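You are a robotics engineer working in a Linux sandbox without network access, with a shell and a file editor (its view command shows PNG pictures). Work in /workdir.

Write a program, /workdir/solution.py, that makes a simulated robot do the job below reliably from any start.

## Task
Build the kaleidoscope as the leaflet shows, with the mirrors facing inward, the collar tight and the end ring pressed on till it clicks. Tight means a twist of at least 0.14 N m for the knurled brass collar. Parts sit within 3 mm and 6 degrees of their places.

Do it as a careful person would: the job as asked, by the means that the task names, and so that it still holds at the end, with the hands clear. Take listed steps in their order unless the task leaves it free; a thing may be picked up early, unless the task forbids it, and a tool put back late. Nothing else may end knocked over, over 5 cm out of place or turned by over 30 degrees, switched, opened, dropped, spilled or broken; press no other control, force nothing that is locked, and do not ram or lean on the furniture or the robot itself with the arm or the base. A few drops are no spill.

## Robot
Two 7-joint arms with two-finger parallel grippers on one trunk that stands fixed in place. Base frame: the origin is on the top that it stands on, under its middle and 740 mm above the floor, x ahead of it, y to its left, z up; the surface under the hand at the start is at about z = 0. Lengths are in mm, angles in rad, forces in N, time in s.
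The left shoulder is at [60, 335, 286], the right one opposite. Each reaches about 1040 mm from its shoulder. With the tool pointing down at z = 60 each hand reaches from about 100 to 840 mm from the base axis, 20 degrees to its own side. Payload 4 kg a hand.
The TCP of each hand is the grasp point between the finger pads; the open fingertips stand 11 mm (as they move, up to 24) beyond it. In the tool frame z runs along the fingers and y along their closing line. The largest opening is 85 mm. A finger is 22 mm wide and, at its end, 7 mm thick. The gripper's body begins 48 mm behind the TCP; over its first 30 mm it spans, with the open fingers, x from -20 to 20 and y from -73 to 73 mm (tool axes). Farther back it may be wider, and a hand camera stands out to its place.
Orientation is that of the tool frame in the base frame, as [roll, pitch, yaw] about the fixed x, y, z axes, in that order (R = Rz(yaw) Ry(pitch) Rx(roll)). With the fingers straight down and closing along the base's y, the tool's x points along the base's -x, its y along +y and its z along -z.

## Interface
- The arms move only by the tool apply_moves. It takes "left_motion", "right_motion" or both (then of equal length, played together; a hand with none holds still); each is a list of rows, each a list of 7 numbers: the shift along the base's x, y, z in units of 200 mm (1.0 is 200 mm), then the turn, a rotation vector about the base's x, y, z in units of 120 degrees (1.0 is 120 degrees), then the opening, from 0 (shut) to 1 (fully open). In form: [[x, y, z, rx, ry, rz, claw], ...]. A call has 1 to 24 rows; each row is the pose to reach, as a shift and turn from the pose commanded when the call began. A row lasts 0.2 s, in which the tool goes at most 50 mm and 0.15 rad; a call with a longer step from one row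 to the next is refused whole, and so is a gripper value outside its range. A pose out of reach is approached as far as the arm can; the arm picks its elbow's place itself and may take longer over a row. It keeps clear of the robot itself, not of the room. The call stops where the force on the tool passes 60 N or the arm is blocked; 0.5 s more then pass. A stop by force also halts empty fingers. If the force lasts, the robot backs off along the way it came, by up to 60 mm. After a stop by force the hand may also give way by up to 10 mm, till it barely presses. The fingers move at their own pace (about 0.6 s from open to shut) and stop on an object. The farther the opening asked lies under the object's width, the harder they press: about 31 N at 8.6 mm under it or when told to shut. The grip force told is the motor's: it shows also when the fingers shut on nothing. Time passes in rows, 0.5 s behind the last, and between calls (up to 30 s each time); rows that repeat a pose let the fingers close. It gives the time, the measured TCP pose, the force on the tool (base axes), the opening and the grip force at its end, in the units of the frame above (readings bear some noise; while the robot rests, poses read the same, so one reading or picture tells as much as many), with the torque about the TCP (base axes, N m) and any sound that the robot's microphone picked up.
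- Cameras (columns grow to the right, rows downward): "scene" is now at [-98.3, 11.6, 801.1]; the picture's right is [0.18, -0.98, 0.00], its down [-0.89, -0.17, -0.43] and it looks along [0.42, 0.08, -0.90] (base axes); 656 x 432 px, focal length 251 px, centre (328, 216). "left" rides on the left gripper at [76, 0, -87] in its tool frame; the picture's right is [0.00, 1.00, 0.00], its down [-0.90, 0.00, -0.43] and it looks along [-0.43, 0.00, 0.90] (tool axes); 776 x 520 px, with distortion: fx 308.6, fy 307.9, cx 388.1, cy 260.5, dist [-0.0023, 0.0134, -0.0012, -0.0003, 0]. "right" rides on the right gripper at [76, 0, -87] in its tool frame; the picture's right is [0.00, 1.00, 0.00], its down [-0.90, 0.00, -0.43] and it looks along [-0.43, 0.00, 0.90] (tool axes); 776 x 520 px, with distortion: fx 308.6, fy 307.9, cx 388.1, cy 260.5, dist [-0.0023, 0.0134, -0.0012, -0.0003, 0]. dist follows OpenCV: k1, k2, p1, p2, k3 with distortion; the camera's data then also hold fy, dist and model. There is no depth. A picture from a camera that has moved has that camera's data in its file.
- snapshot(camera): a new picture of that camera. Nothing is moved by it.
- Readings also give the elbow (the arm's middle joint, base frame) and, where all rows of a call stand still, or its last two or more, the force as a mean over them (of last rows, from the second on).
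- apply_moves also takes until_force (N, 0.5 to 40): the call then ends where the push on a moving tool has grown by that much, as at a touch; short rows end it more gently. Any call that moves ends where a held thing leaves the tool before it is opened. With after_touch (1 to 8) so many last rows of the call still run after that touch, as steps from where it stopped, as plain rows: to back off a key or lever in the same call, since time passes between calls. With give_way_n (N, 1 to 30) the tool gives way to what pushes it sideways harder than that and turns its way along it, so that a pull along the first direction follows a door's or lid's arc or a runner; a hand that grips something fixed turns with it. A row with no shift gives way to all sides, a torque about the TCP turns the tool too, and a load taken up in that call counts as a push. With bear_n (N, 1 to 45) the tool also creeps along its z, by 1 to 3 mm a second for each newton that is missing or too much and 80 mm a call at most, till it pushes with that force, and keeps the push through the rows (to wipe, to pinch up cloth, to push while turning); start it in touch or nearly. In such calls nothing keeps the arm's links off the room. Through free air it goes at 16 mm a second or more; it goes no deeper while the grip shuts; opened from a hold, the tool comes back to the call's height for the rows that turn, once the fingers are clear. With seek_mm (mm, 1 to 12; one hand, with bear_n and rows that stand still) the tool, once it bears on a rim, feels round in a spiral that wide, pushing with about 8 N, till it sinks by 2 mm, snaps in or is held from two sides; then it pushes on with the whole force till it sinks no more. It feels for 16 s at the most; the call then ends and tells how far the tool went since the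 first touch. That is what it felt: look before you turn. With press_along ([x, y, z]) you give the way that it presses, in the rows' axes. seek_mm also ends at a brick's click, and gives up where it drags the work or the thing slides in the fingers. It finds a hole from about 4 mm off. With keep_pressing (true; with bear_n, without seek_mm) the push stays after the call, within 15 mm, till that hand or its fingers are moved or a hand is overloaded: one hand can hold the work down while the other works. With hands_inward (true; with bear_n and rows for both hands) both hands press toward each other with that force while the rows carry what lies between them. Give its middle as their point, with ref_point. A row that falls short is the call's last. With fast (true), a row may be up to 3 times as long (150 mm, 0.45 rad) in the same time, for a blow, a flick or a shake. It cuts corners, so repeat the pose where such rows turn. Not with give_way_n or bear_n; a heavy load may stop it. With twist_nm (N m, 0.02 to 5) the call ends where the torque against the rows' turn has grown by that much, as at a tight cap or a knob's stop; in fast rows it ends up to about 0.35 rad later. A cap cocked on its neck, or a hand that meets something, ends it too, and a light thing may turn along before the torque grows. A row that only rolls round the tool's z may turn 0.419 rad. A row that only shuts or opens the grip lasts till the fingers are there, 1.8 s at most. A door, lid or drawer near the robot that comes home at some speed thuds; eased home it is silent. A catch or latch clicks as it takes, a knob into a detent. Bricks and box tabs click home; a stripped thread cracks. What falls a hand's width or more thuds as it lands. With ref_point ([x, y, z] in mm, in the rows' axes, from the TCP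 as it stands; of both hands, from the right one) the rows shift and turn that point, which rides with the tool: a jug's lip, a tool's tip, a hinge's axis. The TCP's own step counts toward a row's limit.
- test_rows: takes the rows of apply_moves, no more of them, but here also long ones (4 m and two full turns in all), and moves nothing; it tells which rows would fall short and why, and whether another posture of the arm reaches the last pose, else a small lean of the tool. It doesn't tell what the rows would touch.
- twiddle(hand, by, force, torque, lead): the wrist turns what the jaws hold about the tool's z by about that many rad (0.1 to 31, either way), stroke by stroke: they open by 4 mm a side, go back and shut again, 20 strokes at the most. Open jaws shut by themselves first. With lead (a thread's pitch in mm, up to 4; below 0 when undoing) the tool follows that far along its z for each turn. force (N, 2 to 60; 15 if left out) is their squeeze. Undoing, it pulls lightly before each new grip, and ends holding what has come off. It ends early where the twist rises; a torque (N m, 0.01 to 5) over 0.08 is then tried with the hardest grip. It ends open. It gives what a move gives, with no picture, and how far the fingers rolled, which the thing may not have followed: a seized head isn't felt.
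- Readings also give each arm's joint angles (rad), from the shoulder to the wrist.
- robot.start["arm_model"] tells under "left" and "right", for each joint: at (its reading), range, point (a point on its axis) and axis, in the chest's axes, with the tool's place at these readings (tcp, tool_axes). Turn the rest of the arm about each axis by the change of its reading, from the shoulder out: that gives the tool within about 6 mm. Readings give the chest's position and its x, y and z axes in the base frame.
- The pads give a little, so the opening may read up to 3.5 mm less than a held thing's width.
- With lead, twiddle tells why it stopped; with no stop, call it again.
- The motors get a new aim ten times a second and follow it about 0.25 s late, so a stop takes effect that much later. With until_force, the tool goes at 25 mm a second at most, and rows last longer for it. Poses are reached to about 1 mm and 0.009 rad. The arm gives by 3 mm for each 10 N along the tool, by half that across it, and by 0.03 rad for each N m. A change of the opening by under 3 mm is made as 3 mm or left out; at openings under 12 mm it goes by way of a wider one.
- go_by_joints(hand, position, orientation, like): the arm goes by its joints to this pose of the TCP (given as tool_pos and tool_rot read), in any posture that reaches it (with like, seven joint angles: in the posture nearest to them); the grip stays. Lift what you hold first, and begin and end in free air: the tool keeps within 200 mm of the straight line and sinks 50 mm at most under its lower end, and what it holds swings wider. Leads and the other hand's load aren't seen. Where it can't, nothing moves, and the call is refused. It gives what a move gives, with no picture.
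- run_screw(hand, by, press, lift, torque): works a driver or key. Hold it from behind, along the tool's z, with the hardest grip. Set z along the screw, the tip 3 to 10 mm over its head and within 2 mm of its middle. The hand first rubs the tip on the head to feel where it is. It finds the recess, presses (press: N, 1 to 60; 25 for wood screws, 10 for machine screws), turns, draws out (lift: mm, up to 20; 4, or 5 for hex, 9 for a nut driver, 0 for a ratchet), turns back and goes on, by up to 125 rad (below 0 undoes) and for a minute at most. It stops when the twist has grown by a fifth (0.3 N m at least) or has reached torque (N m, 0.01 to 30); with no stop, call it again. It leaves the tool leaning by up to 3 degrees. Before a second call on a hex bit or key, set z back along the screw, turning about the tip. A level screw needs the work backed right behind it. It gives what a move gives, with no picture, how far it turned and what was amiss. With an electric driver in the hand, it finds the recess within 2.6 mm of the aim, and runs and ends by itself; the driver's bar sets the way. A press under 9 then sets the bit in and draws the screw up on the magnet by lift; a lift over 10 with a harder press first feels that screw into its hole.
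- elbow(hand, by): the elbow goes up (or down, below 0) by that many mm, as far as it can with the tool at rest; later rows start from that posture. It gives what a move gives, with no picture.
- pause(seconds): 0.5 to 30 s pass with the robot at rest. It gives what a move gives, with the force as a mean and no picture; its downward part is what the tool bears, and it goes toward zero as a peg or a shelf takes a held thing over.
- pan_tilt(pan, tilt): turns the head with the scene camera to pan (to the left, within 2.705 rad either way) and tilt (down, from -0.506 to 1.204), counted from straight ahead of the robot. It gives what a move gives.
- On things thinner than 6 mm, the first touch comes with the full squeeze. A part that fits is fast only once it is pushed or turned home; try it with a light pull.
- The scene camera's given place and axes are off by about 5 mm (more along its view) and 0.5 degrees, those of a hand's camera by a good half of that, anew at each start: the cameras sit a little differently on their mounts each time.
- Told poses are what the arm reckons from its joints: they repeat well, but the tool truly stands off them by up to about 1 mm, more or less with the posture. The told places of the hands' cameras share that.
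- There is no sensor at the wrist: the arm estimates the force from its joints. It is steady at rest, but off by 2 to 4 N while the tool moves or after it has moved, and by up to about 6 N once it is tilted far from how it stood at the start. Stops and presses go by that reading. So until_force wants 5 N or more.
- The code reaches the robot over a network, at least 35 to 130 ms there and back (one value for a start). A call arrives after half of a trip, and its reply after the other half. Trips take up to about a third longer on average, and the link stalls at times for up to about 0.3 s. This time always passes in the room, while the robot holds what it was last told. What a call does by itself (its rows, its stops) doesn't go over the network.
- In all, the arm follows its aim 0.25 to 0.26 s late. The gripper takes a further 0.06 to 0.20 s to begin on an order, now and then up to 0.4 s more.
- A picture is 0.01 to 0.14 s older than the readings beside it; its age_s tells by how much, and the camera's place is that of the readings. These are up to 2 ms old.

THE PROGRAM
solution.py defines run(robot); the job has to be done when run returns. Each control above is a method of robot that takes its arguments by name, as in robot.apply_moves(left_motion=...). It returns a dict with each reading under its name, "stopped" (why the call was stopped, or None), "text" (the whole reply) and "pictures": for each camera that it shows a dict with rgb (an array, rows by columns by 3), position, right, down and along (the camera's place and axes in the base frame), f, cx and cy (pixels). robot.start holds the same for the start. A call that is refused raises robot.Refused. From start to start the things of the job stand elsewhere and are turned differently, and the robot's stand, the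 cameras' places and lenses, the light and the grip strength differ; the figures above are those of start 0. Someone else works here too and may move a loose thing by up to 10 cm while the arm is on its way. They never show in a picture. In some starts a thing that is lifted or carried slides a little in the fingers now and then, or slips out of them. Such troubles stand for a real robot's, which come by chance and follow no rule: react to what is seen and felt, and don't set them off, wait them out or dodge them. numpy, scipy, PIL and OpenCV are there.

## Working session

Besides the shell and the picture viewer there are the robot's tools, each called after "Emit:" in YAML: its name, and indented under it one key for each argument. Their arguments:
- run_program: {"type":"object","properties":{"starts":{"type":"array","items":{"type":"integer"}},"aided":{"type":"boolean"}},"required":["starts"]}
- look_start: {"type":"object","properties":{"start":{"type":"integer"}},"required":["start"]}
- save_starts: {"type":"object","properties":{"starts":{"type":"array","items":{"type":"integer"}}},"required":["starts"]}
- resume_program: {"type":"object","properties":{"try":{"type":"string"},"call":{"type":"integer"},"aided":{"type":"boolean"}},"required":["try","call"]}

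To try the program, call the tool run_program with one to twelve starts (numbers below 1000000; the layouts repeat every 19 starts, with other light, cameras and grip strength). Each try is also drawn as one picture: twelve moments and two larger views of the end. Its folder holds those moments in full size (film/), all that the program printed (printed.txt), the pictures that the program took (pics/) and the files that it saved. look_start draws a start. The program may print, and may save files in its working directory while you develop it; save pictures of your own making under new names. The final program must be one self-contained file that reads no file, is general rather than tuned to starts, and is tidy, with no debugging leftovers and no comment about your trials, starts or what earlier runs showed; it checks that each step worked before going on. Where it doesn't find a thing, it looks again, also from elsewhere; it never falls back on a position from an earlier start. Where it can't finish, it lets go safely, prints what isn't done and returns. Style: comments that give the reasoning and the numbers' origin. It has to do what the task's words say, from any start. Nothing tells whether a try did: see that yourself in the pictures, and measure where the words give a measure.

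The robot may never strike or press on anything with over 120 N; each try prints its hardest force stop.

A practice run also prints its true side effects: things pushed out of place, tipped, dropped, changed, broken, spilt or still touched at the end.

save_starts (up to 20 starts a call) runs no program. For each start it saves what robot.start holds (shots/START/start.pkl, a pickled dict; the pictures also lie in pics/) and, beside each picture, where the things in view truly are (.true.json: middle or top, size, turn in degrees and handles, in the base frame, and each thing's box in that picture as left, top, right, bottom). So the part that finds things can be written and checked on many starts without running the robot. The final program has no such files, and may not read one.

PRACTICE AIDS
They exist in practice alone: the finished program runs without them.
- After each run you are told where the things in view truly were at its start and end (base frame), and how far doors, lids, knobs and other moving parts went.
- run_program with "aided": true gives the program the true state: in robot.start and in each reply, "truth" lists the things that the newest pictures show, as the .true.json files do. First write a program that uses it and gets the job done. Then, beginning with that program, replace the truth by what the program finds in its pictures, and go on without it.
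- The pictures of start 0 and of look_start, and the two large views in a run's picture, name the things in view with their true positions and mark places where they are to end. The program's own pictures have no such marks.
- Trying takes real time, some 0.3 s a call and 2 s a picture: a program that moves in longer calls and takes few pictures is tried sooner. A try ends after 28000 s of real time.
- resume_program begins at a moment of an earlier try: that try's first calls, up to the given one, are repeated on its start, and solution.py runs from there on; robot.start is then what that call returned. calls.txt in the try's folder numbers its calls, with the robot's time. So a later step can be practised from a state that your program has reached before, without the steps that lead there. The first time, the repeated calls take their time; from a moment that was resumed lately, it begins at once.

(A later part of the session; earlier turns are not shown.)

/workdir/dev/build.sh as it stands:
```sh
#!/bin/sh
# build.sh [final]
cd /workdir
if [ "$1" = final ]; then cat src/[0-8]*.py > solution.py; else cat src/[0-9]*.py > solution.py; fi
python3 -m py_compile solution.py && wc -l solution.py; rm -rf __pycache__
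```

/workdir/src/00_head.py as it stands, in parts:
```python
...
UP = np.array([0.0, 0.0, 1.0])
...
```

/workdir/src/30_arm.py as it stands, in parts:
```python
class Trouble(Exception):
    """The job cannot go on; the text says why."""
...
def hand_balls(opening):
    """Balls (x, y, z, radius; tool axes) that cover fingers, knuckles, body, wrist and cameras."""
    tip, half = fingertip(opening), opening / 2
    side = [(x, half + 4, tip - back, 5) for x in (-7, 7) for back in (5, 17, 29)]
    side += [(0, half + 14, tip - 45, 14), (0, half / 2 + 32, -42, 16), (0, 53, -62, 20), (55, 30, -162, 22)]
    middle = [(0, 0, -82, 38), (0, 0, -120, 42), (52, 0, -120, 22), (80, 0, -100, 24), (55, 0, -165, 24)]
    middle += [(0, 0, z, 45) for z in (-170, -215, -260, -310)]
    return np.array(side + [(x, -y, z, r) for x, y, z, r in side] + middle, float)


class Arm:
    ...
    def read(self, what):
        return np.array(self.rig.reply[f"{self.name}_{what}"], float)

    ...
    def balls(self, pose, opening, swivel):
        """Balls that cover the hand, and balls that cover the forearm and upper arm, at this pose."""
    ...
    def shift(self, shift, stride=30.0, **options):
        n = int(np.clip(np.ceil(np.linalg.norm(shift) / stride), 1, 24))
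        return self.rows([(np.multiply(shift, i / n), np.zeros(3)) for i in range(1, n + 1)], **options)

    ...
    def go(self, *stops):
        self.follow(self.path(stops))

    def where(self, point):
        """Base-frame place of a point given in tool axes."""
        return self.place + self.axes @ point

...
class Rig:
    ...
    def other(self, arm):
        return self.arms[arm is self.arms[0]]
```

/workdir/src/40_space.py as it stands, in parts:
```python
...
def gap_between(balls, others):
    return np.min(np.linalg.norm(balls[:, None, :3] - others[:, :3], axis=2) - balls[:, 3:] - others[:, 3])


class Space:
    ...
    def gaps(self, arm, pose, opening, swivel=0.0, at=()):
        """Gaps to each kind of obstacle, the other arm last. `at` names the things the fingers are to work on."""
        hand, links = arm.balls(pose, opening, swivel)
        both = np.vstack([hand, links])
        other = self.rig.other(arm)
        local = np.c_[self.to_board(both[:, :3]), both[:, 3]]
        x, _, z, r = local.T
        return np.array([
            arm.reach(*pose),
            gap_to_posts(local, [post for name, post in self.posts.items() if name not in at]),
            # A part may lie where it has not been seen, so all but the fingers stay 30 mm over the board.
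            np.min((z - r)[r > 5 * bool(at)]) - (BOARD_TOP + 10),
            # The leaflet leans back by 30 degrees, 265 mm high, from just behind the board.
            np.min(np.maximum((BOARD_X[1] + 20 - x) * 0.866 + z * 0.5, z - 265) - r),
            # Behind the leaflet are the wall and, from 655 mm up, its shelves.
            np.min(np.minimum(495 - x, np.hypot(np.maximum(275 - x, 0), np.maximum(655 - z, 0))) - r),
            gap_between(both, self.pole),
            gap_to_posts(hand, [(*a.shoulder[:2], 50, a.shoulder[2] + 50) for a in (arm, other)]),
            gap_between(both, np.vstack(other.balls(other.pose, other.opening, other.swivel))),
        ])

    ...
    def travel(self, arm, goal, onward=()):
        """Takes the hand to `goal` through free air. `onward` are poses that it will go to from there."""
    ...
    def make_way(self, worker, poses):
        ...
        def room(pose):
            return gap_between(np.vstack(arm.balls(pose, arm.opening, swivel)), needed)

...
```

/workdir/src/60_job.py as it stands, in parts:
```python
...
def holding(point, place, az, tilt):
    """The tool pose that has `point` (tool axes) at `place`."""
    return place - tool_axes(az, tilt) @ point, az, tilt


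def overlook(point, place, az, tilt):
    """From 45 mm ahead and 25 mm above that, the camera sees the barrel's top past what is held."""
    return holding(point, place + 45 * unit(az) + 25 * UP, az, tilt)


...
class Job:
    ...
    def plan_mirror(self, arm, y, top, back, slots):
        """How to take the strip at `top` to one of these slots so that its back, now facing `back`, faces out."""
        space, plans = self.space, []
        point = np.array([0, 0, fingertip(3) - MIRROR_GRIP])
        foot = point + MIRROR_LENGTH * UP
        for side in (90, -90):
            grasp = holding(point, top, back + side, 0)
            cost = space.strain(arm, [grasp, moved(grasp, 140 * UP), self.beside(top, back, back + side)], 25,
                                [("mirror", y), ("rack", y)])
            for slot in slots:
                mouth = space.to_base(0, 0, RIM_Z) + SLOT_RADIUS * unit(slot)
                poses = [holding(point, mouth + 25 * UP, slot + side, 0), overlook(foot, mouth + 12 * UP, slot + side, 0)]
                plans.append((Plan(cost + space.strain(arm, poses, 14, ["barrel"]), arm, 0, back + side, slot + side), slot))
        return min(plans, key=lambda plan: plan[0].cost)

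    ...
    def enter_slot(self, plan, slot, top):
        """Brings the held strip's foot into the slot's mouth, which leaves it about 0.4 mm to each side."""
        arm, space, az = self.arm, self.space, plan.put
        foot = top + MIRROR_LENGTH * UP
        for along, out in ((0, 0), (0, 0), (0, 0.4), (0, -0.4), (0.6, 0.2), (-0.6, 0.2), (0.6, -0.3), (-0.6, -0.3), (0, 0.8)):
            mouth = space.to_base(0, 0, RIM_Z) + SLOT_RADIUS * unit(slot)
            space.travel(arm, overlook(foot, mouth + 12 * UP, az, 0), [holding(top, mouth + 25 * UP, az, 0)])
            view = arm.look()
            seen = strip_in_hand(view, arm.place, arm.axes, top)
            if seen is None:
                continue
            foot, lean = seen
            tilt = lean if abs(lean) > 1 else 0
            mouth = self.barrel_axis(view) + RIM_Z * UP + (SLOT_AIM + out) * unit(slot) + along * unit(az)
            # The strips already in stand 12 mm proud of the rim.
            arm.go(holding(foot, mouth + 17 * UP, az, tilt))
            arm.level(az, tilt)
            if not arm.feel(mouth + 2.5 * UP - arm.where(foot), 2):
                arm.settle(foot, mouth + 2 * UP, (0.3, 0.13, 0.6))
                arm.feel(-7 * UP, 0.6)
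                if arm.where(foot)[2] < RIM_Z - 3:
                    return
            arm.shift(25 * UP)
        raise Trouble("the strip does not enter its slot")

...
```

```bash
cd /workdir; python3 - <<'E'
s=open('src/40_space.py').read()
s=s.replace('''            return gap_between(np.vstack(arm.balls(pose, arm.opening, swivel)), needed)''','''            # The lower half of the upper arm stays where it is, whichever way the arm swings.
            return gap_between(np.vstack(arm.balls(pose, arm.opening, swivel))[:-3], needed)''')
s=s.replace('''other.opening, other.swivel))),''','''other.opening, other.swivel))[:-1]),''')
s=s.replace("(*a.shoulder[:2], 50, a.shoulder[2] + 50)","(*a.shoulder[:2], 47, a.shoulder[2] + 50)")
open('src/40_space.py','w').write(s)
s=open('src/30_arm.py').read()
s=s.replace("(0, 53, -62, 20)","(0, 45 + half / 5, -62, 20)")
open('src/30_arm.py','w').write(s)
s=open('src/60_job.py').read()
s=s.replace("overlook(foot, mouth + 12 * UP, slot + side, 0)]","holding(foot, mouth + 20 * UP, slot + side, 0)]")
s=s.replace('''            space.travel(arm, overlook(foot, mouth + 12 * UP, az, 0), [''','''            # The strips already in stand 12 mm proud of the rim.
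            space.travel(arm, holding(foot, mouth + 20 * UP, az, 0), [''')
s=s.replace('''            # The strips already in stand 12 mm proud of the rim.
            arm.go(holding(foot, mouth + 17 * UP, az, tilt))
''','''            if tilt or np.linalg.norm((mouth - arm.where(foot))[:2]) > 2:
                arm.go(holding(foot, mouth + 17 * UP, az, tilt))
''')
s=s.replace("arm.shift(25 * UP)\n        raise Trouble(\"the strip does not enter","arm.shift(18 * UP)\n        raise Trouble(\"the strip does not enter")
open('src/60_job.py','w').write(s)
E
python3 dev/fake.py $(seq 0 18)
```

```text
start 0 The kaleidoscope is built.
   t 279 cpu 3 [ 25.  99.  99.  40. 189.  41.  83. 148.] q7 147 m l c4 | m l c7 | m l c13 | colla l t0 c0 | twiddle 150 from roll 90 | clear l t5 c8 | chip  l t0 c1 | frost l t0 c1 | end r l t0 c1
start 1 The kaleidoscope is built.
   t 279 cpu 2 [ 26.  99.  99.  40. 190.  41.  83.  36.] q7 150 m l c4 | m l c7 | m l c13 | colla l t0 c0 | twiddle 150 from roll 90 | clear l t5 c8 | chip  l t0 c1 | frost l t0 c1 | end r l t0 c1
start 2 Stopped at end ring: the right hand has no free way. Not done: end ring.
   t 283 cpu 9 [ 8. 99. 99.  9. 16. 80. 11. 10.] q7 171 WAY [ 244. -484.  334.] | m l c9 | m l c85 | WAY [-278. -453.  334.] | m l c66 | colla l t0 c10 | twiddle 150 from roll 140 | clear l t15 c41 | chip  l t25 c110 | frost l t15 c19 | end r r t0 c109 | WAY [121. -25. 285.] | GAP -24
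start 3 The kaleidoscope is built.
   t 279 cpu 3 [ 25.  99.  99.  40. 190.  40.  83.  16.] q7 138 m l c4 | m l c7 | m l c13 | colla l t0 c0 | twiddle 150 from roll 90 | clear l t5 c8 | chip  l t0 c1 | frost l t0 c1 | end r l t0 c3
start 4 The kaleidoscope is built.
   t 279 cpu 2 [ 25.  99.  99.  40. 189.  41.  83. 149.] q7 146 m l c4 | m l c7 | m l c13 | colla l t0 c0 | twiddle 150 from roll 90 | clear l t5 c8 | chip  l t0 c1 | frost l t0 c1 | end r l t0 c1
start 5 The kaleidoscope is built.
   t 277 cpu 2 [ 26.  99.  99.  44. 180.  47.  62. 244.] q7 151 m l c4 | m l c8 | m l c14 | colla l t0 c0 | twiddle 150 from roll 70 | clear l t20 c23 | chip  l t15 c18 | frost l t0 c0 | end r l t0 c0
start 6 The kaleidoscope is built.
   t 277 cpu 3 [ 25.  99.  99.  44. 180.  46.  61.  43.] q7 149 m l c4 | m l c8 | m l c14 | colla l t0 c0 | twiddle 150 from roll 70 | clear l t20 c23 | chip  l t15 c18 | frost l t0 c0 | end r l t0 c0
start 7 The kaleidoscope is built.
   t 279 cpu 3 [ 26.  99.  99.  40. 189.  41.  83.  30.] q7 142 m l c4 | m l c7 | m l c13 | colla l t0 c0 | twiddle 150 from roll 90 | clear l t5 c8 | chip  l t0 c1 | frost l t0 c1 | end r l t0 c1
start 8 The kaleidoscope is built.
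   t 278 cpu 3 [ 25.  99.  99.  44. 180.  47.  61. 244.] q7 154 m l c4 | m l c8 | m l c14 | colla l t0 c0 | twiddle 150 from roll 70 | clear l t20 c23 | chip  l t15 c18 | frost l t0 c0 | end r l t0 c0
start 9 The kaleidoscope is built.
   t 303 cpu 8 [-10.  99.  99.   8.  15.  75.  11.   1.] q7 169 m l c9 | m l c68 | m l c78 | colla l t0 c7 | twiddle 150 from roll 140 | clear l t15 c40 | chip  l t25 c127 | frost l t15 c19 | end r r t0 c111 | WAY [121. -25. 285.] | end r r t0 c11
start 10 The kaleidoscope is built.
   t 279 cpu 2 [ 25.  99.  99.  40. 189.  41.  83. 147.] q7 139 m l c4 | m l c7 | m l c13 | colla l t0 c0 | twiddle 150 from roll 90 | clear l t5 c8 | chip  l t0 c1 | frost l t0 c1 | end r l t0 c1
start 11 The kaleidoscope is built.
   t 277 cpu 4 [ 25.  99.  99.  44. 180.  47.  61.  29.] q7 155 m l c4 | m l c8 | m l c14 | colla l t0 c0 | twiddle 150 from roll 70 | clear l t20 c23 | chip  l t15 c18 | frost l t0 c0 | end r l t0 c0
start 12 The kaleidoscope is built.
   t 279 cpu 4 [ 26.  99.  99.  40. 189.  40.  83. 109.] q7 136 m l c4 | m l c7 | m l c13 | colla l t0 c0 | twiddle 150 from roll 90 | clear l t5 c8 | chip  l t0 c1 | frost l t0 c1 | end r l t0 c1
start 13 The kaleidoscope is built.
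   t 279 cpu 3 [ 26.  99.  99.  40. 190.  40.  83.  37.] q7 146 m l c4 | m l c7 | m l c13 | colla l t0 c0 | twiddle 150 from roll 90 | clear l t5 c8 | chip  l t0 c1 | frost l t0 c1 | end r l t0 c1
start 14 The kaleidoscope is built.
   t 313 cpu 8 [-10.  99.  99.   8.  16.  88.  11.   0.] q7 174 m l c12 | m l c97 | WAY [ 193. -529.  306.] | m l c67 | colla l t0 c10 | twiddle 150 from roll 140 | clear l t15 c41 | chip  l t25 c120 | frost l t15 c19 | end r r t0 c108 | WAY [121. -25. 285.] | end r r t0 c11
start 15 The kaleidoscope is built.
   t 308 cpu 12 [-10.  99.  99.   9.  13.  93.  11.   4.] q7 178 m l c9 | m l c66 | m l c55 | colla l t0 c14 | twiddle 150 from roll 140 | clear l t15 c43 | chip  l t25 c127 | frost l t20 c24 | end r r t0 c112 | WAY [124. -24. 285.] | end r r t0 c11
start 16 The kaleidoscope is built.
   t 279 cpu 4 [ 25.  99.  99.  40. 189.  41.  83.  33.] q7 141 m l c4 | m l c7 | m l c13 | colla l t0 c0 | twiddle 150 from roll 90 | clear l t5 c8 | chip  l t0 c1 | frost l t0 c1 | end r l t0 c1
start 17 The kaleidoscope is built.
   t 303 cpu 12 [-10.  99.  99.   8.  16.  89.  11.   0.] q7 174 m l c9 | m l c66 | m l c90 | colla l t0 c7 | twiddle 150 from roll 140 | clear l t15 c40 | chip  l t25 c127 | frost l t15 c19 | end r r t0 c109 | WAY [121. -25. 285.] | end r r t0 c11
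start 18 The kaleidoscope is built.
   t 278 cpu 4 [ 25.  99.  99.  44. 180.  47.  61. 244.] q7 149 m l c4 | m l c8 | m l c14 | colla l t0 c0 | twiddle 150 from roll 70 | clear l t20 c23 | chip  l t15 c18 | frost l t0 c0 | end r l t0 c0
```

```bash
cd /workdir; dev/build.sh
```

```text
1382 solution.py
```

Emit:
run_program:
  starts: [1]

```text
start 1: the program ran to its end; ended at 404 s after 212 calls; force stops 0; side effects: none; picture: runs/019_start1/film.png
truly, at the start (base frame, mm): mirror strip middle [424.0, 403.0, 81.0], turned -135.0 degrees; mirror strip middle [378.0, 357.0, 81.0], turned -135.0 degrees; mirror strip middle [332.0, 311.0, 81.0], turned -135.0 degrees; clear round pane middle [180.0, 152.0, 40.0], turned -45.0 degrees; glass chip dish middle [113.0, 85.0, 28.0], turned -45.0 degrees; frosted round pane middle [244.0, 88.0, 40.0], turned -45.0 degrees; knurled brass collar middle [453.0, 283.0, 35.0], turned -45.0 degrees; red end ring middle [177.0, 21.0, 32.0], turned -45.0 degrees; kaleidoscope leaflet middle [514.0, 37.0, 133.0], turned -144.0 degrees; kaleidoscope barrel middle [276.0, 219.0, 81.0], turned -135.0 degrees
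truly, at the end (base frame, mm): mirror strip middle [274.0, 208.0, 93.0], turned 166.0 degrees; clear round pane middle [276.0, 218.0, 159.0], turned 61.0 degrees; glass chip dish middle [276.0, 219.0, 169.0], turned 29.0 degrees; frosted round pane middle [276.0, 219.0, 177.0], turned -16.0 degrees; knurled brass collar middle [276.0, 219.0, 150.0], turned -74.0 degrees; red end ring middle [276.0, 219.0, 172.0], turned -15.0 degrees; kaleidoscope barrel middle [276.0, 219.0, 81.0], turned -134.0 degrees; kaleidoscope work board middle [301.0, 194.0, 24.0], turned -135.0 degrees; kaleidoscope leaflet middle [514.0, 37.0, 133.0], turned -144.0 degrees
-1 F [-0.5, 0.2, -0.2] w 57.1
    settle #195 err [-0.19 -0.11  0.4 ] 
#196 L t379 n24 uf5 [276.7 217.9 189.9] az-105.0 tl-0.1 roll103 q7 -103 sw-1 F [0.3, 0.4, 0.3] w 57.1 stopped in row 20 (left hand): the force on the tool changed by as much as was asked; the commanded pose now lies on the row's line, as far along as t
#197 L t379 n1 [275.8 218.1 215.2] az-105.0 tl-0.1 roll103 q7 -102 sw-1 F [-1.1, 0.2, -0.6] w 57.1
#198 L t380 n2 [264.1 174.8 229.6] az-105.0 tl-0.1 roll112 q7 -112 sw-1 F [-0.4, -0.5, 0.2] w 57.1
#199 snap left
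    fit_round [276.52 218.76 175.  ] q1.00 g0.49 d [ 0.39 -0.19] 
    fit_held q0.87 d [-0.76  0.38  0.76] tilt 0.0 
#200 L t382 n2 [277.5 218.6 218. ] az-105.0 tl0.3 roll102 q7 -101 sw-0 F [-0.1, 0.7, -1.1] w 57.1
    settle #201 err [ 0.21 -0.14 -0.5 ] 
#202 L t388 n24 uf5 [276.2 217.7 187.1] az-105.1 tl0.2 roll102 q7 -102 sw-1 F [0.0, 1.3, 0.6] w 57.1 stopped in row 23 (left hand): the force on the tool changed by as much as was asked; the commanded pose now lies on the row's line, as far along as t
    land_part bottom 161.0 (landing 161.3) 
#203 L t390 n8 uf28 [276.3 217.6 186.4] az-105.1 tl0.1 roll102 q7 -102 sw-1 F [-4.0, 3.3, 19.8] w 57.1
#204 L t391 n3 uf28 [276.6 217.6 183.9] az-105.1 tl0.1 roll102 q7 -102 sw-1 F [-4.6, 3.5, 20.0] w 57.1
#205 L t393 n1 [276.2 217.8 184.2] az-105.1 tl0.2 roll102 q7 -102 sw-1 F [-1.1, 0.3, -1.0] w 67.7
#206 L t394 n1 [276.4 218.4 204.4] az-105.1 tl0.2 roll102 q7 -101 sw-1 F [-0.4, -0.4, 0.3] w 67.7
#207 L t395 n1 [275.6 218.5 215. ] az-104.5 tl-0.2 roll103 q7 -103 sw-1 F [-1.8, -0.5, 0.1] w 40.5
#208 L t398 n14 uf5 [276.5 218.5 206.9] az-104.5 tl-0.2 roll103 q7 -103 sw-1 F [-0.1, -1.3, 1.2] w 40.5 stopped in row 10 (left hand): the force on the tool changed by as much as was asked; the commanded pose now lies on the row's line, as far along as t
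#209 L t401 n7 [277.4 218.  206.8] az-104.6 tl0.1 roll103 q7 -102 sw-1 F [-2.6, -1.7, 17.4] w 36.7
#210 L t402 n3 [277.9 218.  205.6] az-104.7 tl0.1 roll102 q7 -102 sw-1 F [-2.4, 0.1, 23.0] w 39.3 heard: snap
#211 L t403 n2 [267.2 189.5 227.3] az-104.7 tl-0.3 roll110 q7 -109 sw-0 F [-0.4, -0.4, -0.9] w 40.5 stopped in row 2 (left hand): the held thing left the tool; the commanded pose is now the measured one
Stopped at end ring: stopped in row 2 (left hand): the held thing left the tool; the commanded pose is now the measured one. Not done: end ring.
#212 L t404 n2 [266.4 189.8 284.7] az-104.7 tl-0.3 roll110 q7 -107 sw1 F [0.1, -0.9, -1.0] w 40.5
```

```bash
cd /workdir; cut -c1-200 runs/019_start1/printed.txt | sed 's/stopped in row.*as much.*/TOUCH/' | head -260
```

```text
    find_board (array([265., 215.]), np.float64(316.0), np.float32(1.4959582)) 
    plan_mirror left cost 7 pick 226 put 286 slot 376 
    plan_mirror left cost 19 pick 406 put 586 slot 496 
    plan_mirror left cost 13 pick 226 put 526 slot 616 
    plan_mirror right cost inf pick 406 put 466 slot 376 
    plan_mirror right cost inf pick 406 put 586 slot 496 
    plan_mirror right cost inf pick 406 put 706 slot 616 
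#1 L t4 n14 [257.3 190.1 274.5] az-105.1 tl-0.2 roll110 q7 -109 sw1 F [0.3, 0.5, -0.3] w 85.2
#2 snap left
    fit_round [273.88 218.87 142.  ] q1.00 g0.19 d [8.88 3.87] 
#3 L t6 n3 [227.  176.6 186. ] az-119.7 tl0.2 roll103 q7 -102 sw-1 F [-0.8, -0.3, -0.3] w 85.2
#4 snap left
    fit_round [274.25 218.84 142.  ] q1.00 g0.32 d [ 0.36 -0.03] 
#5 L t9 n13 [234.1 189.3 194.6] az-210.1 tl-0.1 roll9 q7 -8 sw-0 F [-0.6, 0.3, -1.6] w 85.2
#6 snap left
    fit_round [276.77 221.72 142.  ] q1.00 g0.30 d [2.53 2.88] 
#7 L t10 n3 [223.4 283.1 224.7] az-195.0 tl-0.1 roll1 q7 -3 sw-3 F [-0.6, 0.1, -0.7] w 85.2
#8 snap left
    fit_round [276.22 220.57 142.  ] q1.00 g0.27 d [-0.56 -1.14] 
#9 L t14 n16 [277.7 249.4 185.6] az44.8 tl0.3 roll-115 q7 115 sw-1 F [0.4, 0.2, -0.5] w 85.2
#10 snap left
    fit_round [278.29 218.21 142.  ] q1.00 g0.27 d [ 2.07 -2.36] 
#11 L t16 n3 [330.8 258.1 264.7] az60.2 tl-0.2 roll-105 q7 105 sw-1 F [0.5, -0.3, -1.4] w 85.2
#12 snap left
    fit_round [277.87 218.59 142.  ] q1.00 g0.19 d [-0.42  0.38] 
    calibrate [ 1.52 -1.4   1.08] [-2.42  3.26 -1.88] [276.13 218.94 142.  ] 0.17 
    slot_direction 15.07 
    plan_mirror left cost 4 pick 405 put 105 slot 15 
#13 L t17 n2 [364.9 302.3 204.5] az45.4 tl-0.0 roll-129 q7 132 sw1 F [-2.0, -0.1, 0.7] w 24.8
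#14 snap left
    find_strip [0.15 0.11 0.  ] 
    shows_blue True 
#15 L t18 n2 [332.2 310.2 176.7] az44.8 tl0.2 roll-131 q7 134 sw1 F [-0.1, 0.9, 0.2] w 24.8
#16 L t20 n7 uf6 [332.6 311.  152.2] az44.8 tl0.1 roll-131 q7 136 sw2 F [-0.2, 0.0, 0.3] w 24.8
    settle #16 err [-0.08 -0.1   0.71] 
#17 L t21 n1 [332.6 311.  152.3] az44.8 tl0.1 roll-131 q7 136 sw2 F [-0.3, 0.2, 0.5] w 2.7
#18 L t24 n9 [332.5 311.7 302.1] az44.8 tl0.1 roll-131 q7 130 sw-2 F [0.4, 0.2, -2.6] w 2.7
#19 L t26 n9 [287.8 221.2 293.9] az-255.3 tl-0.0 roll-50 q7 51 sw-0 F [0.5, -0.3, -1.0] w 2.7
#20 snap left
    strip_in_hand top [-0.08  0.   10.3 ] -> (array([  0.76,   0.  , 132.18]), np.float64(0.39183736398215246)) 
    fit_round [276.05 219.11 142.  ] q0.96 g0.11 d [-0.08  0.17] 
#24 L t32 n9 uf5 [287.3 222.9 276.1] az-255.0 tl-0.0 roll-50 q7 51 sw-0 F [-0.5, -0.1, -1.5] w 2.7
    settle #27 err [ 0.04 -0.12  0.03] 
#28 L t39 n12 uf5 [286.9 223.  269.2] az-255.0 tl-0.1 roll-50 q7 51 sw-0 F [-0.6, -0.4, 0.0] w 2.7
#29 L t43 n19 uf7 [287.  222.7 179.4] az-255.1 tl-0.0 roll-50 q7 50 sw-1 F [-1.3, 0.1, -0.8] w 2.7
#30 L t44 n1 [287.  222.7 179.1] az-255.1 tl-0.1 roll-50 q7 50 sw-1 F [-1.3, 0.0, -0.6] w 13.9
#31 L t45 n1 [286.5 222.9 208.9] az-255.0 tl-0.1 roll-50 q7 50 sw-1 F [-0.9, -0.8, 0.3] w 13.9
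#32 snap left
    find_strip [ 0.08 -0.23  0.  ] 
    plan_mirror left cost 7 pick 225 put 45 slot 135 
#33 L t49 n16 [389.4 324.7 205.4] az-134.6 tl-0.0 roll46 q7 -43 sw2 F [0.2, -1.2, 0.2] w 24.8
#34 snap left
    find_strip [ 0.07 -0.12  0.  ] 
    shows_blue True 
#35 L t50 n2 [377.3 356.9 176.3] az-135.3 tl0.1 roll40 q7 -35 sw2 F [0.1, 0.3, 0.7] w 24.8
#36 L t52 n7 uf6 [378.6 357.5 151.1] az-135.3 tl0.1 roll40 q7 -33 sw4 F [-1.6, 0.1, 0.6] w 24.8
    settle #36 err [-0.51 -0.24 -0.39] 
#37 L t53 n1 [378.6 357.5 151.2] az-135.3 tl-0.0 roll40 q7 -33 sw4 F [-1.5, 0.0, 0.7] w 2.7
#38 L t55 n9 [378.1 357.2 301.2] az-135.3 tl-0.0 roll40 q7 -39 sw-0 F [-1.1, -0.2, -0.1] w 2.7
#39 L t60 n22 [277.7 237.1 294.2] az60.1 tl-0.2 roll-97 q7 96 sw-2 F [-0.8, -0.3, -0.8] w 2.7
#40 L t61 n2 [267.8 226.8 293.5] az45.2 tl0.3 roll-108 q7 107 sw-2 F [0.5, 0.8, -0.4] w 2.7
#41 snap left
    strip_in_hand top [-0.53  0.    9.2 ] -> (array([  0.13,  -0.32, 130.45]), np.float64(0.31053297322475265)) 
    fit_round [276.32 219.58 142.  ] q0.89 g0.06 d [0.19 0.64] 
#44 L t66 n10 uf5 [268.2 227.7 274.9] az44.9 tl-0.1 roll-109 q7 108 sw-2 F [-1.0, -0.4, 0.5] w 2.7
    settle #58 err [-0.08  0.02 -0.15] 
#59 L t86 n12 uf5 [268.5 228.  267.2] az45.0 tl-0.2 roll-109 q7 108 sw-2 F [0.3, -0.7, -0.9] w 2.7
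#60 L t90 n18 uf7 [268.2 228.2 179.5] az45.0 tl-0.2 roll-109 q7 110 sw-1 F [-0.4, -0.3, 0.7] w 2.7
#61 L t91 n1 [268.2 228.2 179.5] az45.0 tl-0.2 roll-109 q7 110 sw-1 F [-0.3, -0.2, 1.0] w 13.9
#62 L t92 n1 [268.7 228.4 209.5] az45.0 tl-0.1 roll-109 q7 109 sw-1 F [-0.8, -0.9, -0.8] w 13.9
#63 snap left
    find_strip [0.28 0.01 0.  ] 
    plan_mirror left cost 13 pick 225 put 165 slot 255 
#64 L t97 n22 [420.1 358.4 205.4] az-149.9 tl0.2 roll26 q7 -14 sw9 F [-1.0, -1.2, 0.3] w 24.8
#65 L t98 n2 [434.5 370.5 205.2] az-134.9 tl0.2 roll39 q7 -26 sw11 F [-1.4, -1.0, 0.0] w 24.8
#66 snap left
    find_strip [-0.02 -0.38  0.  ] 
    shows_blue True 
#67 L t99 n2 [423.3 403.5 176. ] az-135.2 tl-0.3 roll34 q7 -18 sw12 F [-0.6, -0.5, -0.5] w 24.8
#68 L t101 n7 uf6 [425.  402.7 151.7] az-135.2 tl-0.4 roll34 q7 -16 sw13 F [-1.2, -1.2, 0.0] w 24.8
    settle #69 err [ 0.22 -0.67  0.21] 
#70 L t103 n1 [423.5 403.5 151.6] az-135.2 tl-0.4 roll34 q7 -16 sw13 F [-0.3, -0.6, 0.7] w 2.7
#71 L t106 n9 [423.8 403.5 302.2] az-135.2 tl-0.5 roll34 q7 -26 sw7 F [-0.9, 1.1, 0.2] w 2.7
#72 L t108 n8 [272.8 208.1 293. ] az-194.8 tl0.2 roll15 q7 -17 sw-3 F [0.4, -0.7, -0.8] w 2.7
#73 snap left
    strip_in_hand top [0.22 0.   9.6 ] -> (array([ -0.06,   0.38, 132.07]), np.float64(-0.13179616375275563)) 
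    fit_round [276.16 218.84 142.  ] q0.82 g0.09 d [ 0.03 -0.11] 
#74 L t110 n9 uf5 [273.8 208.1 277. ] az-194.7 tl0.2 roll15 q7 -17 sw-3 F [0.9, 0.5, -0.6] w 2.7
    settle #85 err [-0.24  0.04 -0.37] 
#86 L t126 n12 uf5 [274.2 207.5 268.6] az-194.7 tl0.2 roll15 q7 -17 sw-3 F [-1.1, -0.3, -0.1] w 2.7
#87 L t131 n18 uf7 [273.6 208.1 179.2] az-194.7 tl0.2 roll15 q7 -14 sw-0 F [-1.0, -0.4, -1.2] w 2.7
#88 L t132 n1 [273.6 208.1 179.3] az-194.7 tl0.2 roll15 q7 -14 sw-0 F [-1.0, -0.5, -1.0] w 13.9
#89 L t132 n1 [273.8 208.4 209.9] az-194.6 tl0.1 roll15 q7 -15 sw-1 F [-1.0, -0.5, -0.6] w 13.9
#90 snap left
    find_strip [-0.03 -0.29  0.  ] 
    plan_part collar cost 0 left tilt 0 pick 555 put 525 
#91 L t135 n8 [453.3 283.1  90.3] az-165.2 tl-0.0 roll22 q7 -4 sw11 F [-0.1, -0.6, 0.0] w 72.1
#92 snap left
    fit_round [452.54 282.9   20.  ] q0.97 g0.05 d [-3.12  0.1 ] 
    spot collar [452.54 282.9   20.  ] q0.97 g0.05 board [ 79.72 169.87  20.  ] 
#93 L t138 n9 uf6 [452.2 281.8  46.1] az-165.2 tl-0.0 roll22 q7 -1 sw10 F [-1.1, 0.0, -0.4] w 72.1
    settle #94 err [-0.29 -0.46  0.04] 
#95 L t140 n1 [452.8 283.3  45.8] az-165.2 tl-0.1 roll22 q7 -1 sw10 F [0.2, 0.0, 0.7] w 55.6
#96 L t142 n3 [452.3 282.6  91.1] az-165.2 tl-0.0 roll22 q7 -4 sw10 F [-0.3, -0.5, -3.1] w 55.6
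#97 L t144 n9 [232.4 231.  204.8] az-195.0 tl-0.1 roll15 q7 -18 sw-3 F [-0.4, 0.2, -2.7] w 55.6
#98 snap left
    fit_round [276.64 219.04 142.  ] q0.92 g0.04 d [0.51 0.09] 
    fit_held q0.93 d [-0.48 -0.01 -2.39] tilt 2.1 
#99 L t145 n2 [278.  219.4 191.2] az-194.9 tl0.2 roll12 q7 -11 sw-1 F [-0.7, -1.2, -1.5] w 55.6
    settle #101 err [-0.14  0.24  0.1 ] 
#102 L t152 n24 uf5 [276.6 219.3 165.5] az-194.9 tl0.1 roll12 q7 -10 sw0 F [-1.1, -1.5, -0.9] w 55.6 TOUCH
    land_part bottom 139.7 (landing 139.5) 
#103 L t154 n1 [276.9 219.1 165.6] az-194.9 tl0.1 roll12 q7 -10 sw0 F [-0.3, -1.8, -1.0] w 66.0
#104 L t156 n11 [277.3 218.4 165.1] az-117.0 tl0.1 roll90 q7 -87 sw1 F [-0.3, 1.4, -0.7] w 70.0
#105 L t165 twiddle [276.  219.1 164.3] az-266.8 tl-0.0 roll-60 q7 59 sw-1 F [-0.2, -0.4, 0.9] w 70.4 fingers rolled: 2.618 strokes: 2
#106 L t170 n20 [276.9 219.3 165.1] az-117.4 tl0.1 roll90 q7 -89 sw-1 F [-0.6, 0.7, 0.2] w 70.4
#107 L t178 twiddle [275.7 219.4 164.8] az-267.4 tl-0.1 roll-60 q7 59 sw-2 F [-0.8, -1.5, -0.5] w 70.4 fingers rolled: 2.618 strokes: 2
#108 L t183 n21 [276.4 219.8 164.1] az-117.0 tl0.1 roll90 q7 -89 sw-1 F [-0.5, 0.4, -1.1] w 70.4
#109 L t192 twiddle [276.1 219.5 163.6] az-267.0 tl-0.1 roll-60 q7 59 sw-2 F [0.1, -0.7, -0.5] w 69.5 fingers rolled: 2.618 strokes: 2
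#110 L t196 n20 [276.9 219.8 163.3] az-117.0 tl0.2 roll90 q7 -89 sw-1 F [-0.5, 0.5, -1.9] w 69.5
#111 L t205 twiddle [276.  218.9 162.5] az-267.3 tl-0.1 roll-60 q7 59 sw-2 F [-0.7, -0.5, 0.3] w 70.4 fingers rolled: 2.618 strokes: 2
#112 L t210 n21 [277.2 218.9 163.4] az-117.2 tl-0.0 roll90 q7 -90 sw-1 F [-0.5, -1.5, -0.3] w 70.4
#113 L t218 twiddle [276.1 219.2 162.6] az-267.2 tl-0.1 roll-60 q7 58 sw-2 F [-0.1, 0.3, 0.5] w 70.4 fingers rolled: 2.618 strokes: 2
#114 L t223 n20 [276.4 218.8 161.9] az-116.9 tl0.1 roll90 q7 -90 sw-1 F [-1.5, 0.1, -0.7] w 70.4
#115 L t232 twiddle [276.2 219.4 161.2] az-267.0 tl0.2 roll-60 q7 57 sw-3 F [-1.6, -0.3, -0.7] w 69.5 fingers rolled: 2.618 strokes: 2
#116 L t236 n20 [276.8 219.1 162.3] az-117.0 tl-0.0 roll90 q7 -90 sw-1 F [0.2, -0.2, 0.4] w 69.5
#117 L t245 twiddle [276.6 219.4 161.6] az-267.2 tl-0.1 roll-60 q7 58 sw-3 F [-1.3, -1.6, 0.0] w 70.4 fingers rolled: 2.618 strokes: 2
#118 L t250 n20 [276.8 218.9 161.1] az-117.1 tl0.2 roll90 q7 -90 sw-1 F [-0.5, 0.5, -0.2] w 70.4
#119 L t263 twiddle [276.  219.4 160.9] az-155.3 tl0.3 roll51 q7 -52 sw-2 F [-0.5, 0.1, -0.4] w 70.0 fingers rolled: 0.489 strokes: 2 stopped: the twist at the wrist rose to the torque asked for
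#120 L t264 n6 [276.4 218.8 160.9] az-117.1 tl0.1 roll90 q7 -90 sw-1 F [-1.4, 0.2, -0.3] w 70.0
#121 L t276 twiddle [276.  219.3 160.9] az-124.3 tl0.1 roll83 q7 -83 sw-1 F [-0.7, -0.7, -0.6] w 70.4 fingers rolled: 0.035 strokes: 2 stopped: the twist at the wrist rose to the torque asked for
#122 L t277 n3 [258.9 193.3 218.8] az-124.4 tl-0.0 roll90 q7 -89 sw-1 F [0.0, -1.5, -1.2] w 70.4
#123 snap left
    fit_round [276.12 219.06 135.  ] q0.74 g0.06 d [-0.52  0.02] 
    plan_part clear pane cost 10 left tilt 5 pick 510 put 615 
#124 L t281 n15 [179.7 151.5 104.1] az-209.7 tl5.2 roll23 q7 -29 sw-5 F [-0.5, 0.6, 0.1] w 60.4
#125 snap left
    fit_round [171.17 157.75  20.  ] q0.06 g0.27 d [-1.8   2.57] 
    fit_round [181.03 151.91  38.  ] q1.00 g0.07 d [-0.43 -0.45] 
    spot clear pane [181.03 151.91  38.  ] q1.00 g0.07 board [ -19.98 -114.62   38.  ] 
#126 L t284 n9 uf6 [180.6 152.9  58.6] az-209.6 tl5.0 roll23 q7 -33 sw-6 F [-0.7, 0.0, -1.1] w 60.4
    settle #127 err [-0.55 -0.48  0.22] 
#128 L t286 n1 [181.1 152.3  59.7] az-209.6 tl5.0 roll23 q7 -33 sw-6 F [-1.1, 1.2, 0.3] w 43.5
#129 L t288 n3 [180.9 152.1 104.8] az-209.6 tl5.0 roll23 q7 -29 sw-5 F [0.5, 0.6, -1.0] w 43.5
#130 L t292 n17 [264.1 175.7 212.8] az-105.0 tl5.1 roll106 q7 -102 sw-1 F [-0.3, -0.1, -0.1] w 43.5
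#131 snap left
    fit_round [276.14 219.19 135.  ] q0.76 g0.07 d [0.01 0.25] 
    fit_held q0.98 d [ 3.5   0.17 -1.02] tilt 2.2 
#132 L t293 n2 [275.9 219.1 200. ] az-104.9 tl4.9 roll96 q7 -92 sw-1 F [0.0, -1.1, 0.5] w 43.5
    settle #138 err [-0.02  0.21  0.3 ] 
#139 L t302 n11 uf5 [276.  218.8 187.6] az-105.1 tl5.2 roll96 q7 -91 sw-1 F [-0.1, -0.6, 0.8] w 43.5 TOUCH
    land_part bottom 165.9 (landing 166.5) 
#140 L t303 n1 [276.  218.8 187.6] az-105.1 tl5.2 roll96 q7 -91 sw-1 F [0.1, -0.6, 0.3] w 54.4
#141 L t304 n2 [268.6 192.  225.2] az-105.1 tl5.0 roll102 q7 -98 sw-0 F [-0.2, 0.2, -0.7] w 54.4
#142 snap left
    fit_round [276.31 218.95 157.3 ] q0.76 g-0.08 d [ 0.17 -0.24] 
    plan_part chip dish cost 1 left tilt 0 pick 540 put 615 
#143 L t307 n10 [113.6  85.1  91.7] az-179.8 tl-0.2 roll78 q7 -99 sw-10 F [0.6, -0.8, -0.8] w 66.5
#144 snap left
    fit_round [113.69  84.41  20.  ] q0.68 g0.16 d [-2.79  0.01] 
    fit_round [183.88 158.25  20.  ] q0.30 g-0.18 d [2.42 3.06] 
    fit_round [179.93  33.19  20.  ] q0.26 g0.50 d [ 5.41 -4.61] 
    spot chip dish [113.69  84.41  20.  ] q0.68 g0.16 board [ -19.98 -209.97   20.  ] 
#145 L t310 n9 uf6 [113.7  84.2  47.8] az-179.6 tl-0.1 roll78 q7 -106 sw-8 F [-0.3, -0.8, 0.2] w 66.5
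    settle #153 err [ 0.26  0.38 -0.29] 
#154 L t321 n1 [113.4  83.9  47.2] az-179.6 tl-0.2 roll78 q7 -106 sw-8 F [-0.5, -0.6, 0.5] w 50.3
#155 L t322 n3 [113.6  84.7  92.2] az-179.6 tl-0.2 roll78 q7 -98 sw-9 F [-0.7, -0.2, -0.5] w 50.3
#156 L t325 n13 [264.5 175.  216.8] az-105.0 tl-0.1 roll112 q7 -112 sw-1 F [-0.4, -1.1, -0.5] w 50.3
#157 snap left
    fit_round [276.15 218.91 157.3 ] q0.81 g0.02 d [ 0.01 -0.03] 
    fit_held q0.79 d [0.21 0.19 0.42] tilt -0.2 
#158 L t326 n2 [276.1 219.4 204.8] az-105.1 tl0.4 roll102 q7 -101 sw-1 F [-0.8, -0.7, -0.4] w 50.3
    settle #164 err [ 0.06 -0.05 -0.1 ] 
#165 L t336 n15 uf5 [276.  218.6 189.5] az-105.1 tl-0.1 roll102 q7 -102 sw-1 F [-1.2, 0.7, 0.1] w 50.3 TOUCH
    land_part bottom 162.3 (landing 160.5) 
#166 L t337 n1 [276.1 218.6 190. ] az-105.1 tl-0.1 roll102 q7 -102 sw-1 F [-0.9, 0.8, 0.1] w 60.4
#167 L t338 n2 [267.3 189.2 229.9] az-105.1 tl-0.3 roll109 q7 -109 sw-0 F [-0.2, 0.8, -1.3] w 60.4
#168 snap left
    fit_round [276.15 218.58 160.5 ] q0.98 g0.14 d [ 0.   -0.33] 
    plan_part frosted pane cost 1 left tilt 0 pick 585 put 615 
#169 L t340 n4 [245.3  87.6 103.9] az-134.8 tl0.4 roll97 q7 -109 sw-8 F [-0.2, -1.1, -0.6] w 60.4
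#170 snap left
    fit_round [237.75  83.49  20.  ] q0.14 g0.24 d [-0.36  1.77] 
    fit_round [240.31 103.93  20.  ] q0.20 g0.45 d [-4.85 -1.84] 
    fit_round [228.87  60.07  20.  ] q0.17 g-0.25 d [-2.2  2.4] 
    fit_round [187.98 263.84   0.  ] q0.22 g-0.11 d [-3.25  5.4 ] 
    fit_round [234.17 -28.96   0.  ] q0.08 g-0.02 d [-4.08 -0.37] 
    fit_round [170.06 244.52   0.  ] q0.29 g-0.42 d [-2.81  4.49] 
    fit_round [244.19  88.18  38.  ] q1.00 g0.17 d [-0.98 -0.62] 
    spot frosted pane [244.19  88.18  38.  ] q1.00 g0.17 board [  69.74 -115.13   38.  ] 
#171 L t343 n10 uf6 [244.3  88.4  58.5] az-134.8 tl0.5 roll97 q7 -113 sw-8 F [0.1, -1.2, -1.0] w 60.4
    settle #171 err [-0.06 -0.15 -0.31] 
#172 L t344 n1 [244.2  88.5  58.5] az-134.8 tl0.5 roll97 q7 -113 sw-8 F [0.1, -1.2, -0.8] w 44.0
#173 L t345 n3 [244.3  88.5 104.2] az-134.8 tl0.5 roll97 q7 -109 sw-8 F [-1.4, -0.1, -1.5] w 44.0
#174 L t348 n7 [264.8 175.5 223.8] az-104.9 tl-0.2 roll112 q7 -112 sw-1 F [-1.6, -1.7, -0.7] w 44.0
#175 snap left
    fit_round [276.35 218.5  160.5 ] q0.99 g0.17 d [ 0.22 -0.45] 
    fit_held q1.00 d [ 0.1  -0.13  0.54] tilt 0.6 
#176 L t349 n2 [275.9 219.2 209.7] az-105.0 tl-0.0 roll102 q7 -102 sw-1 F [-0.6, -1.1, 0.0] w 44.0
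    settle #179 err [-0.12 -0.07  0.3 ] 
#180 L t354 n11 uf5 [276.3 218.9 198.9] az-105.0 tl-0.0 roll102 q7 -102 sw-1 F [-0.6, 0.1, 0.4] w 44.0 TOUCH
    land_part bottom 178.4 (landing 178.2) 
#181 L t356 n1 [276.3 218.9 198.8] az-105.0 tl-0.0 roll102 q7 -102 sw-1 F [-0.4, 0.1, -0.1] w 54.4
#182 L t357 n2 [268.5 188.3 232.5] az-104.9 tl-0.1 roll109 q7 -109 sw-0 F [0.4, -1.5, 0.5] w 54.4
#183 snap left
    fit_round [276.24 218.73 175.  ] q1.00 g0.52 d [-0.11  0.24] 
    plan_part end ring cost 1 left tilt 0 pick 585 put 615 
#184 L t359 n6 [177.7  21.2  91.6] az-135.1 tl0.1 roll114 q7 -130 sw-10 F [-0.7, 0.0, -0.3] w 73.6
#185 snap left
    fit_round [176.9   20.44  20.  ] q0.93 g0.13 d [-1.89 -1.81] 
    spot end ring [176.9   20.44  20.  ] q0.93 g0.13 board [  69.94 -210.62   20.  ] 
#186 L t362 n10 uf6 [176.5  20.1  46.3] az-135.1 tl0.1 roll114 q7 -134 sw-9 F [0.6, -2.2, -0.8] w 73.6
    settle #186 err [ 0.54 -0.06 -0.24] 
#187 L t364 n1 [176.6  20.   46.1] az-135.1 tl0.1 roll114 q7 -134 sw-9 F [0.7, -2.0, -0.7] w 57.1
#188 L t366 n3 [176.7  20.2  90.7] az-135.1 tl0.2 roll114 q7 -129 sw-10 F [-1.4, -0.7, 0.8] w 57.1
#189 L t368 n9 [263.7 174.6 230.2] az-105.1 tl-0.0 roll112 q7 -111 sw-1 F [-1.7, -1.0, -0.4] w 57.1
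#190 snap left
    fit_round [276.23 218.52 175.  ] q1.00 g0.52 d [ 0.1  -0.42] 
    fit_held q0.89 d [-0.67  0.12  0.8 ] tilt 0.0 
#191 L t369 n2 [275.8 218.7 216.9] az-104.6 tl0.3 roll102 q7 -101 sw-1 F [-0.5, 0.2, -0.2] w 57.1
    settle #195 err [-0.19 -0.11  0.4 ] 
#196 L t379 n24 uf5 [276.7 217.9 189.9] az-105.0 tl-0.1 roll103 q7 -103 sw-1 F [0.3, 0.4, 0.3] w 57.1 TOUCH
#197 L t379 n1 [275.8 218.1 215.2] az-105.0 tl-0.1 roll103 q7 -102 sw-1 F [-1.1, 0.2, -0.6] w 57.1
#198 L t380 n2 [264.1 174.8 229.6] az-105.0 tl-0.1 roll112 q7 -112 sw-1 F [-0.4, -0.5, 0.2] w 57.1
#199 snap left
    fit_round [276.52 218.76 175.  ] q1.00 g0.49 d [ 0.39 -0.19] 
    fit_held q0.87 d [-0.76  0.38  0.76] tilt 0.0 
#200 L t382 n2 [277.5 218.6 218. ] az-105.0 tl0.3 roll102 q7 -101 sw-0 F [-0.1, 0.7, -1.1] w 57.1
    settle #201 err [ 0.21 -0.14 -0.5 ] 
#202 L t388 n24 uf5 [276.2 217.7 187.1] az-105.1 tl0.2 roll102 q7 -102 sw-1 F [0.0, 1.3, 0.6] w 57.1 TOUCH
    land_part bottom 161.0 (landing 161.3) 
#203 L t390 n8 uf28 [276.3 217.6 186.4] az-105.1 tl0.1 roll102 q7 -102 sw-1 F [-4.0, 3.3, 19.8] w 57.1
#204 L t391 n3 uf28 [276.6 217.6 183.9] az-105.1 tl0.1 roll102 q7 -102 sw-1 F [-4.6, 3.5, 20.0] w 57.1
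#205 L t393 n1 [276.2 217.8 184.2] az-105.1 tl0.2 roll102 q7 -102 sw-1 F [-1.1, 0.3, -1.0] w 67.7
#206 L t394 n1 [276.4 218.4 204.4] az-105.1 tl0.2 roll102 q7 -101 sw-1 F [-0.4, -0.4, 0.3] w 67.7
#207 L t395 n1 [275.6 218.5 215. ] az-104.5 tl-0.2 roll103 q7 -103 sw-1 F [-1.8, -0.5, 0.1] w 40.5
#208 L t398 n14 uf5 [276.5 218.5 206.9] az-104.5 tl-0.2 roll103 q7 -103 sw-1 F [-0.1, -1.3, 1.2] w 40.5 TOUCH
#209 L t401 n7 [277.4 218.  206.8] az-104.6 tl0.1 roll103 q7 -102 sw-1 F [-2.6, -1.7, 17.4] w 36.7
#210 L t402 n3 [277.9 218.  205.6] az-104.7 tl0.1 roll102 q7 -102 sw-1 F [-2.4, 0.1, 23.0] w 39.3 heard: snap
#211 L t403 n2 [267.2 189.5 227.3] az-104.7 tl-0.3 roll110 q7 -109 sw-0 F [-0.4, -0.4, -0.9] w 40.5 stopped in row 2 (left hand): the held thing left the tool; the commanded pose is now the measured o
Stopped at end ring: stopped in row 2 (left hand): the held thing left the tool; the commanded pose is now the measured one. Not done: end ring.
#212 L t404 n2 [266.4 189.8 284.7] az-104.7 tl-0.3 roll110 q7 -107 sw1 F [0.1, -0.9, -1.0] w 40.5
```

View /workdir/runs/019_start1/film.png

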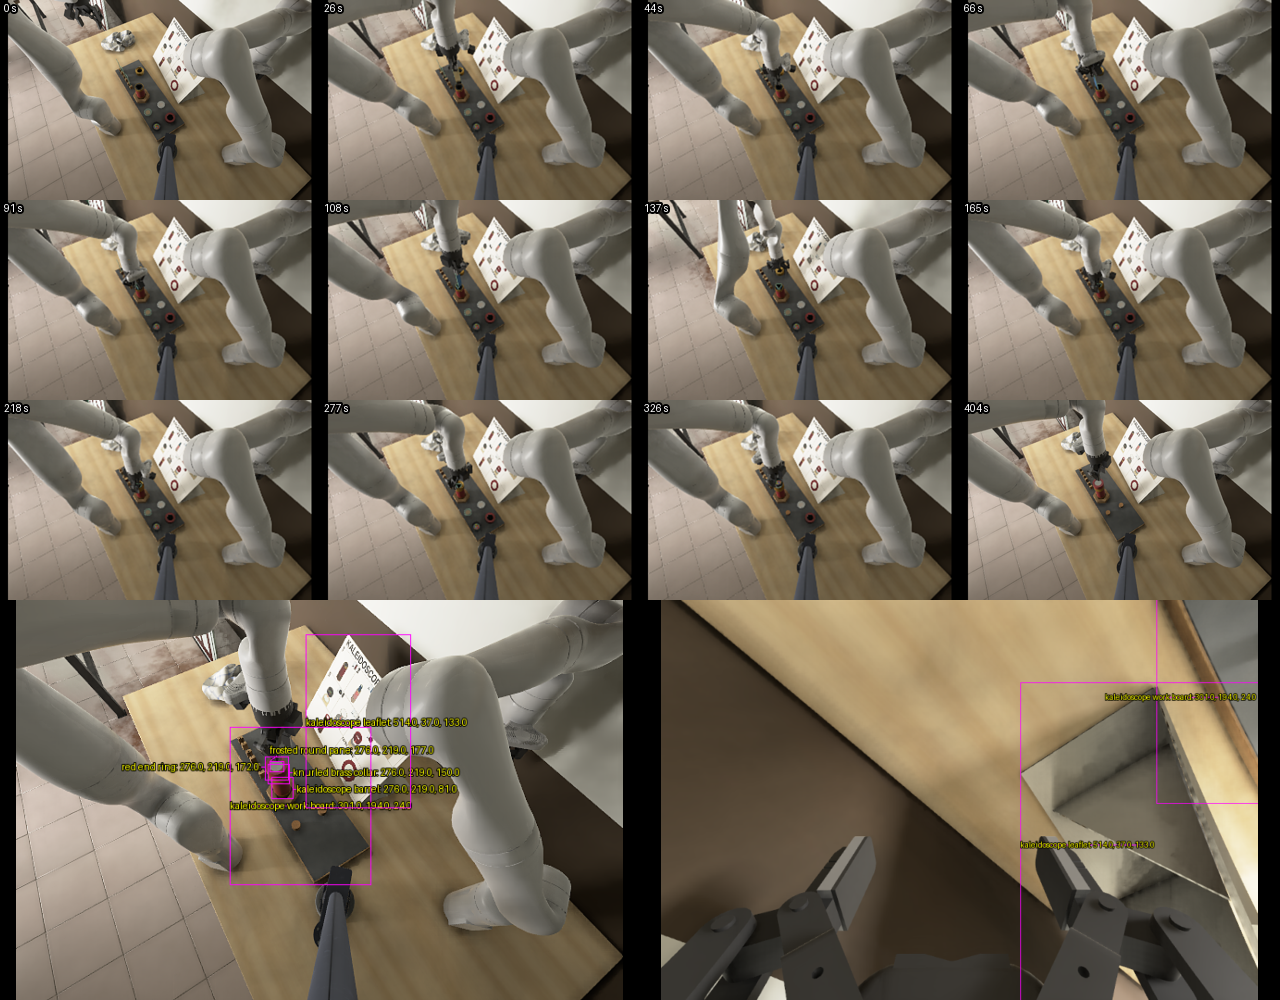

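```bash
cd /workdir; ls runs/019_start1/pics | grep png | tr '\n' ' '; grep -n snapshot runs/019_start1/calls.txt | head -40 | tr '\n' ';'; head -c 600 runs/019_start1/pics/$(ls runs/019_start1/pics | grep left.json | tail -1)
```

```text
000_left.png 000_right.png 000_scene.png 002_left.png 005_left.png 007_left.png 009_left.png 012_left.png 014_left.png 016_left.png 024_left.png 039_left.png 041_left.png 051_left.png 078_left.png 082_left.png 091_left.png 111_left.png 113_left.png 120_left.png 156_left.png 158_left.png 164_left.png 176_left.png 178_left.png 192_left.png 204_left.png 206_left.png 212_left.png 220_left.png 222_left.png 228_left.png 237_left.png 2:2 4.1 s snapshot;4:4 5.6 s snapshot;6:6 9.0 s snapshot;8:8 10.4 s snapshot;10:10 14.4 s snapshot;12:12 15.8 s snapshot;14:14 17.3 s snapshot;20:20 26.2 s snapshot;32:32 44.9 s snapshot;34:34 48.8 s snapshot;41:41 61.3 s snapshot;63:63 91.6 s snapshot;66:66 97.7 s snapshot;73:73 107.9 s snapshot;90:90 132.4 s snapshot;92:92 135.0 s snapshot;98:98 144.1 s snapshot;123:123 277.2 s snapshot;125:125 281.1 s snapshot;131:131 291.7 s snapshot;142:142 304.5 s snapshot;144:144 307.3 s snapshot;157:157 325.4 s snapshot;168:168 338.2 s snapshot;170:170 339.9 s snapshot;175:175 347.5 s snapshot;183:183 356.7 s snapshot;185:185 359.4 s snapshot;190:190 368.3 s snapshot;199:199 380.4 s snapshot;{"position": [284.0, 248.0, 315.8], "right": [0.966, -0.2583, 0.0029], "down": [-0.2345, -0.8722, 0.4294], "along": [-0.1083, -0.4155, -0.9031], "f": 308.6, "cx": 388.1, "cy": 260.5, "fy": 307.9, "dist": [-0.0023, 0.0134, -0.0012, -0.0003, 0], "model": "radial", "age_s": 0.023}
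```

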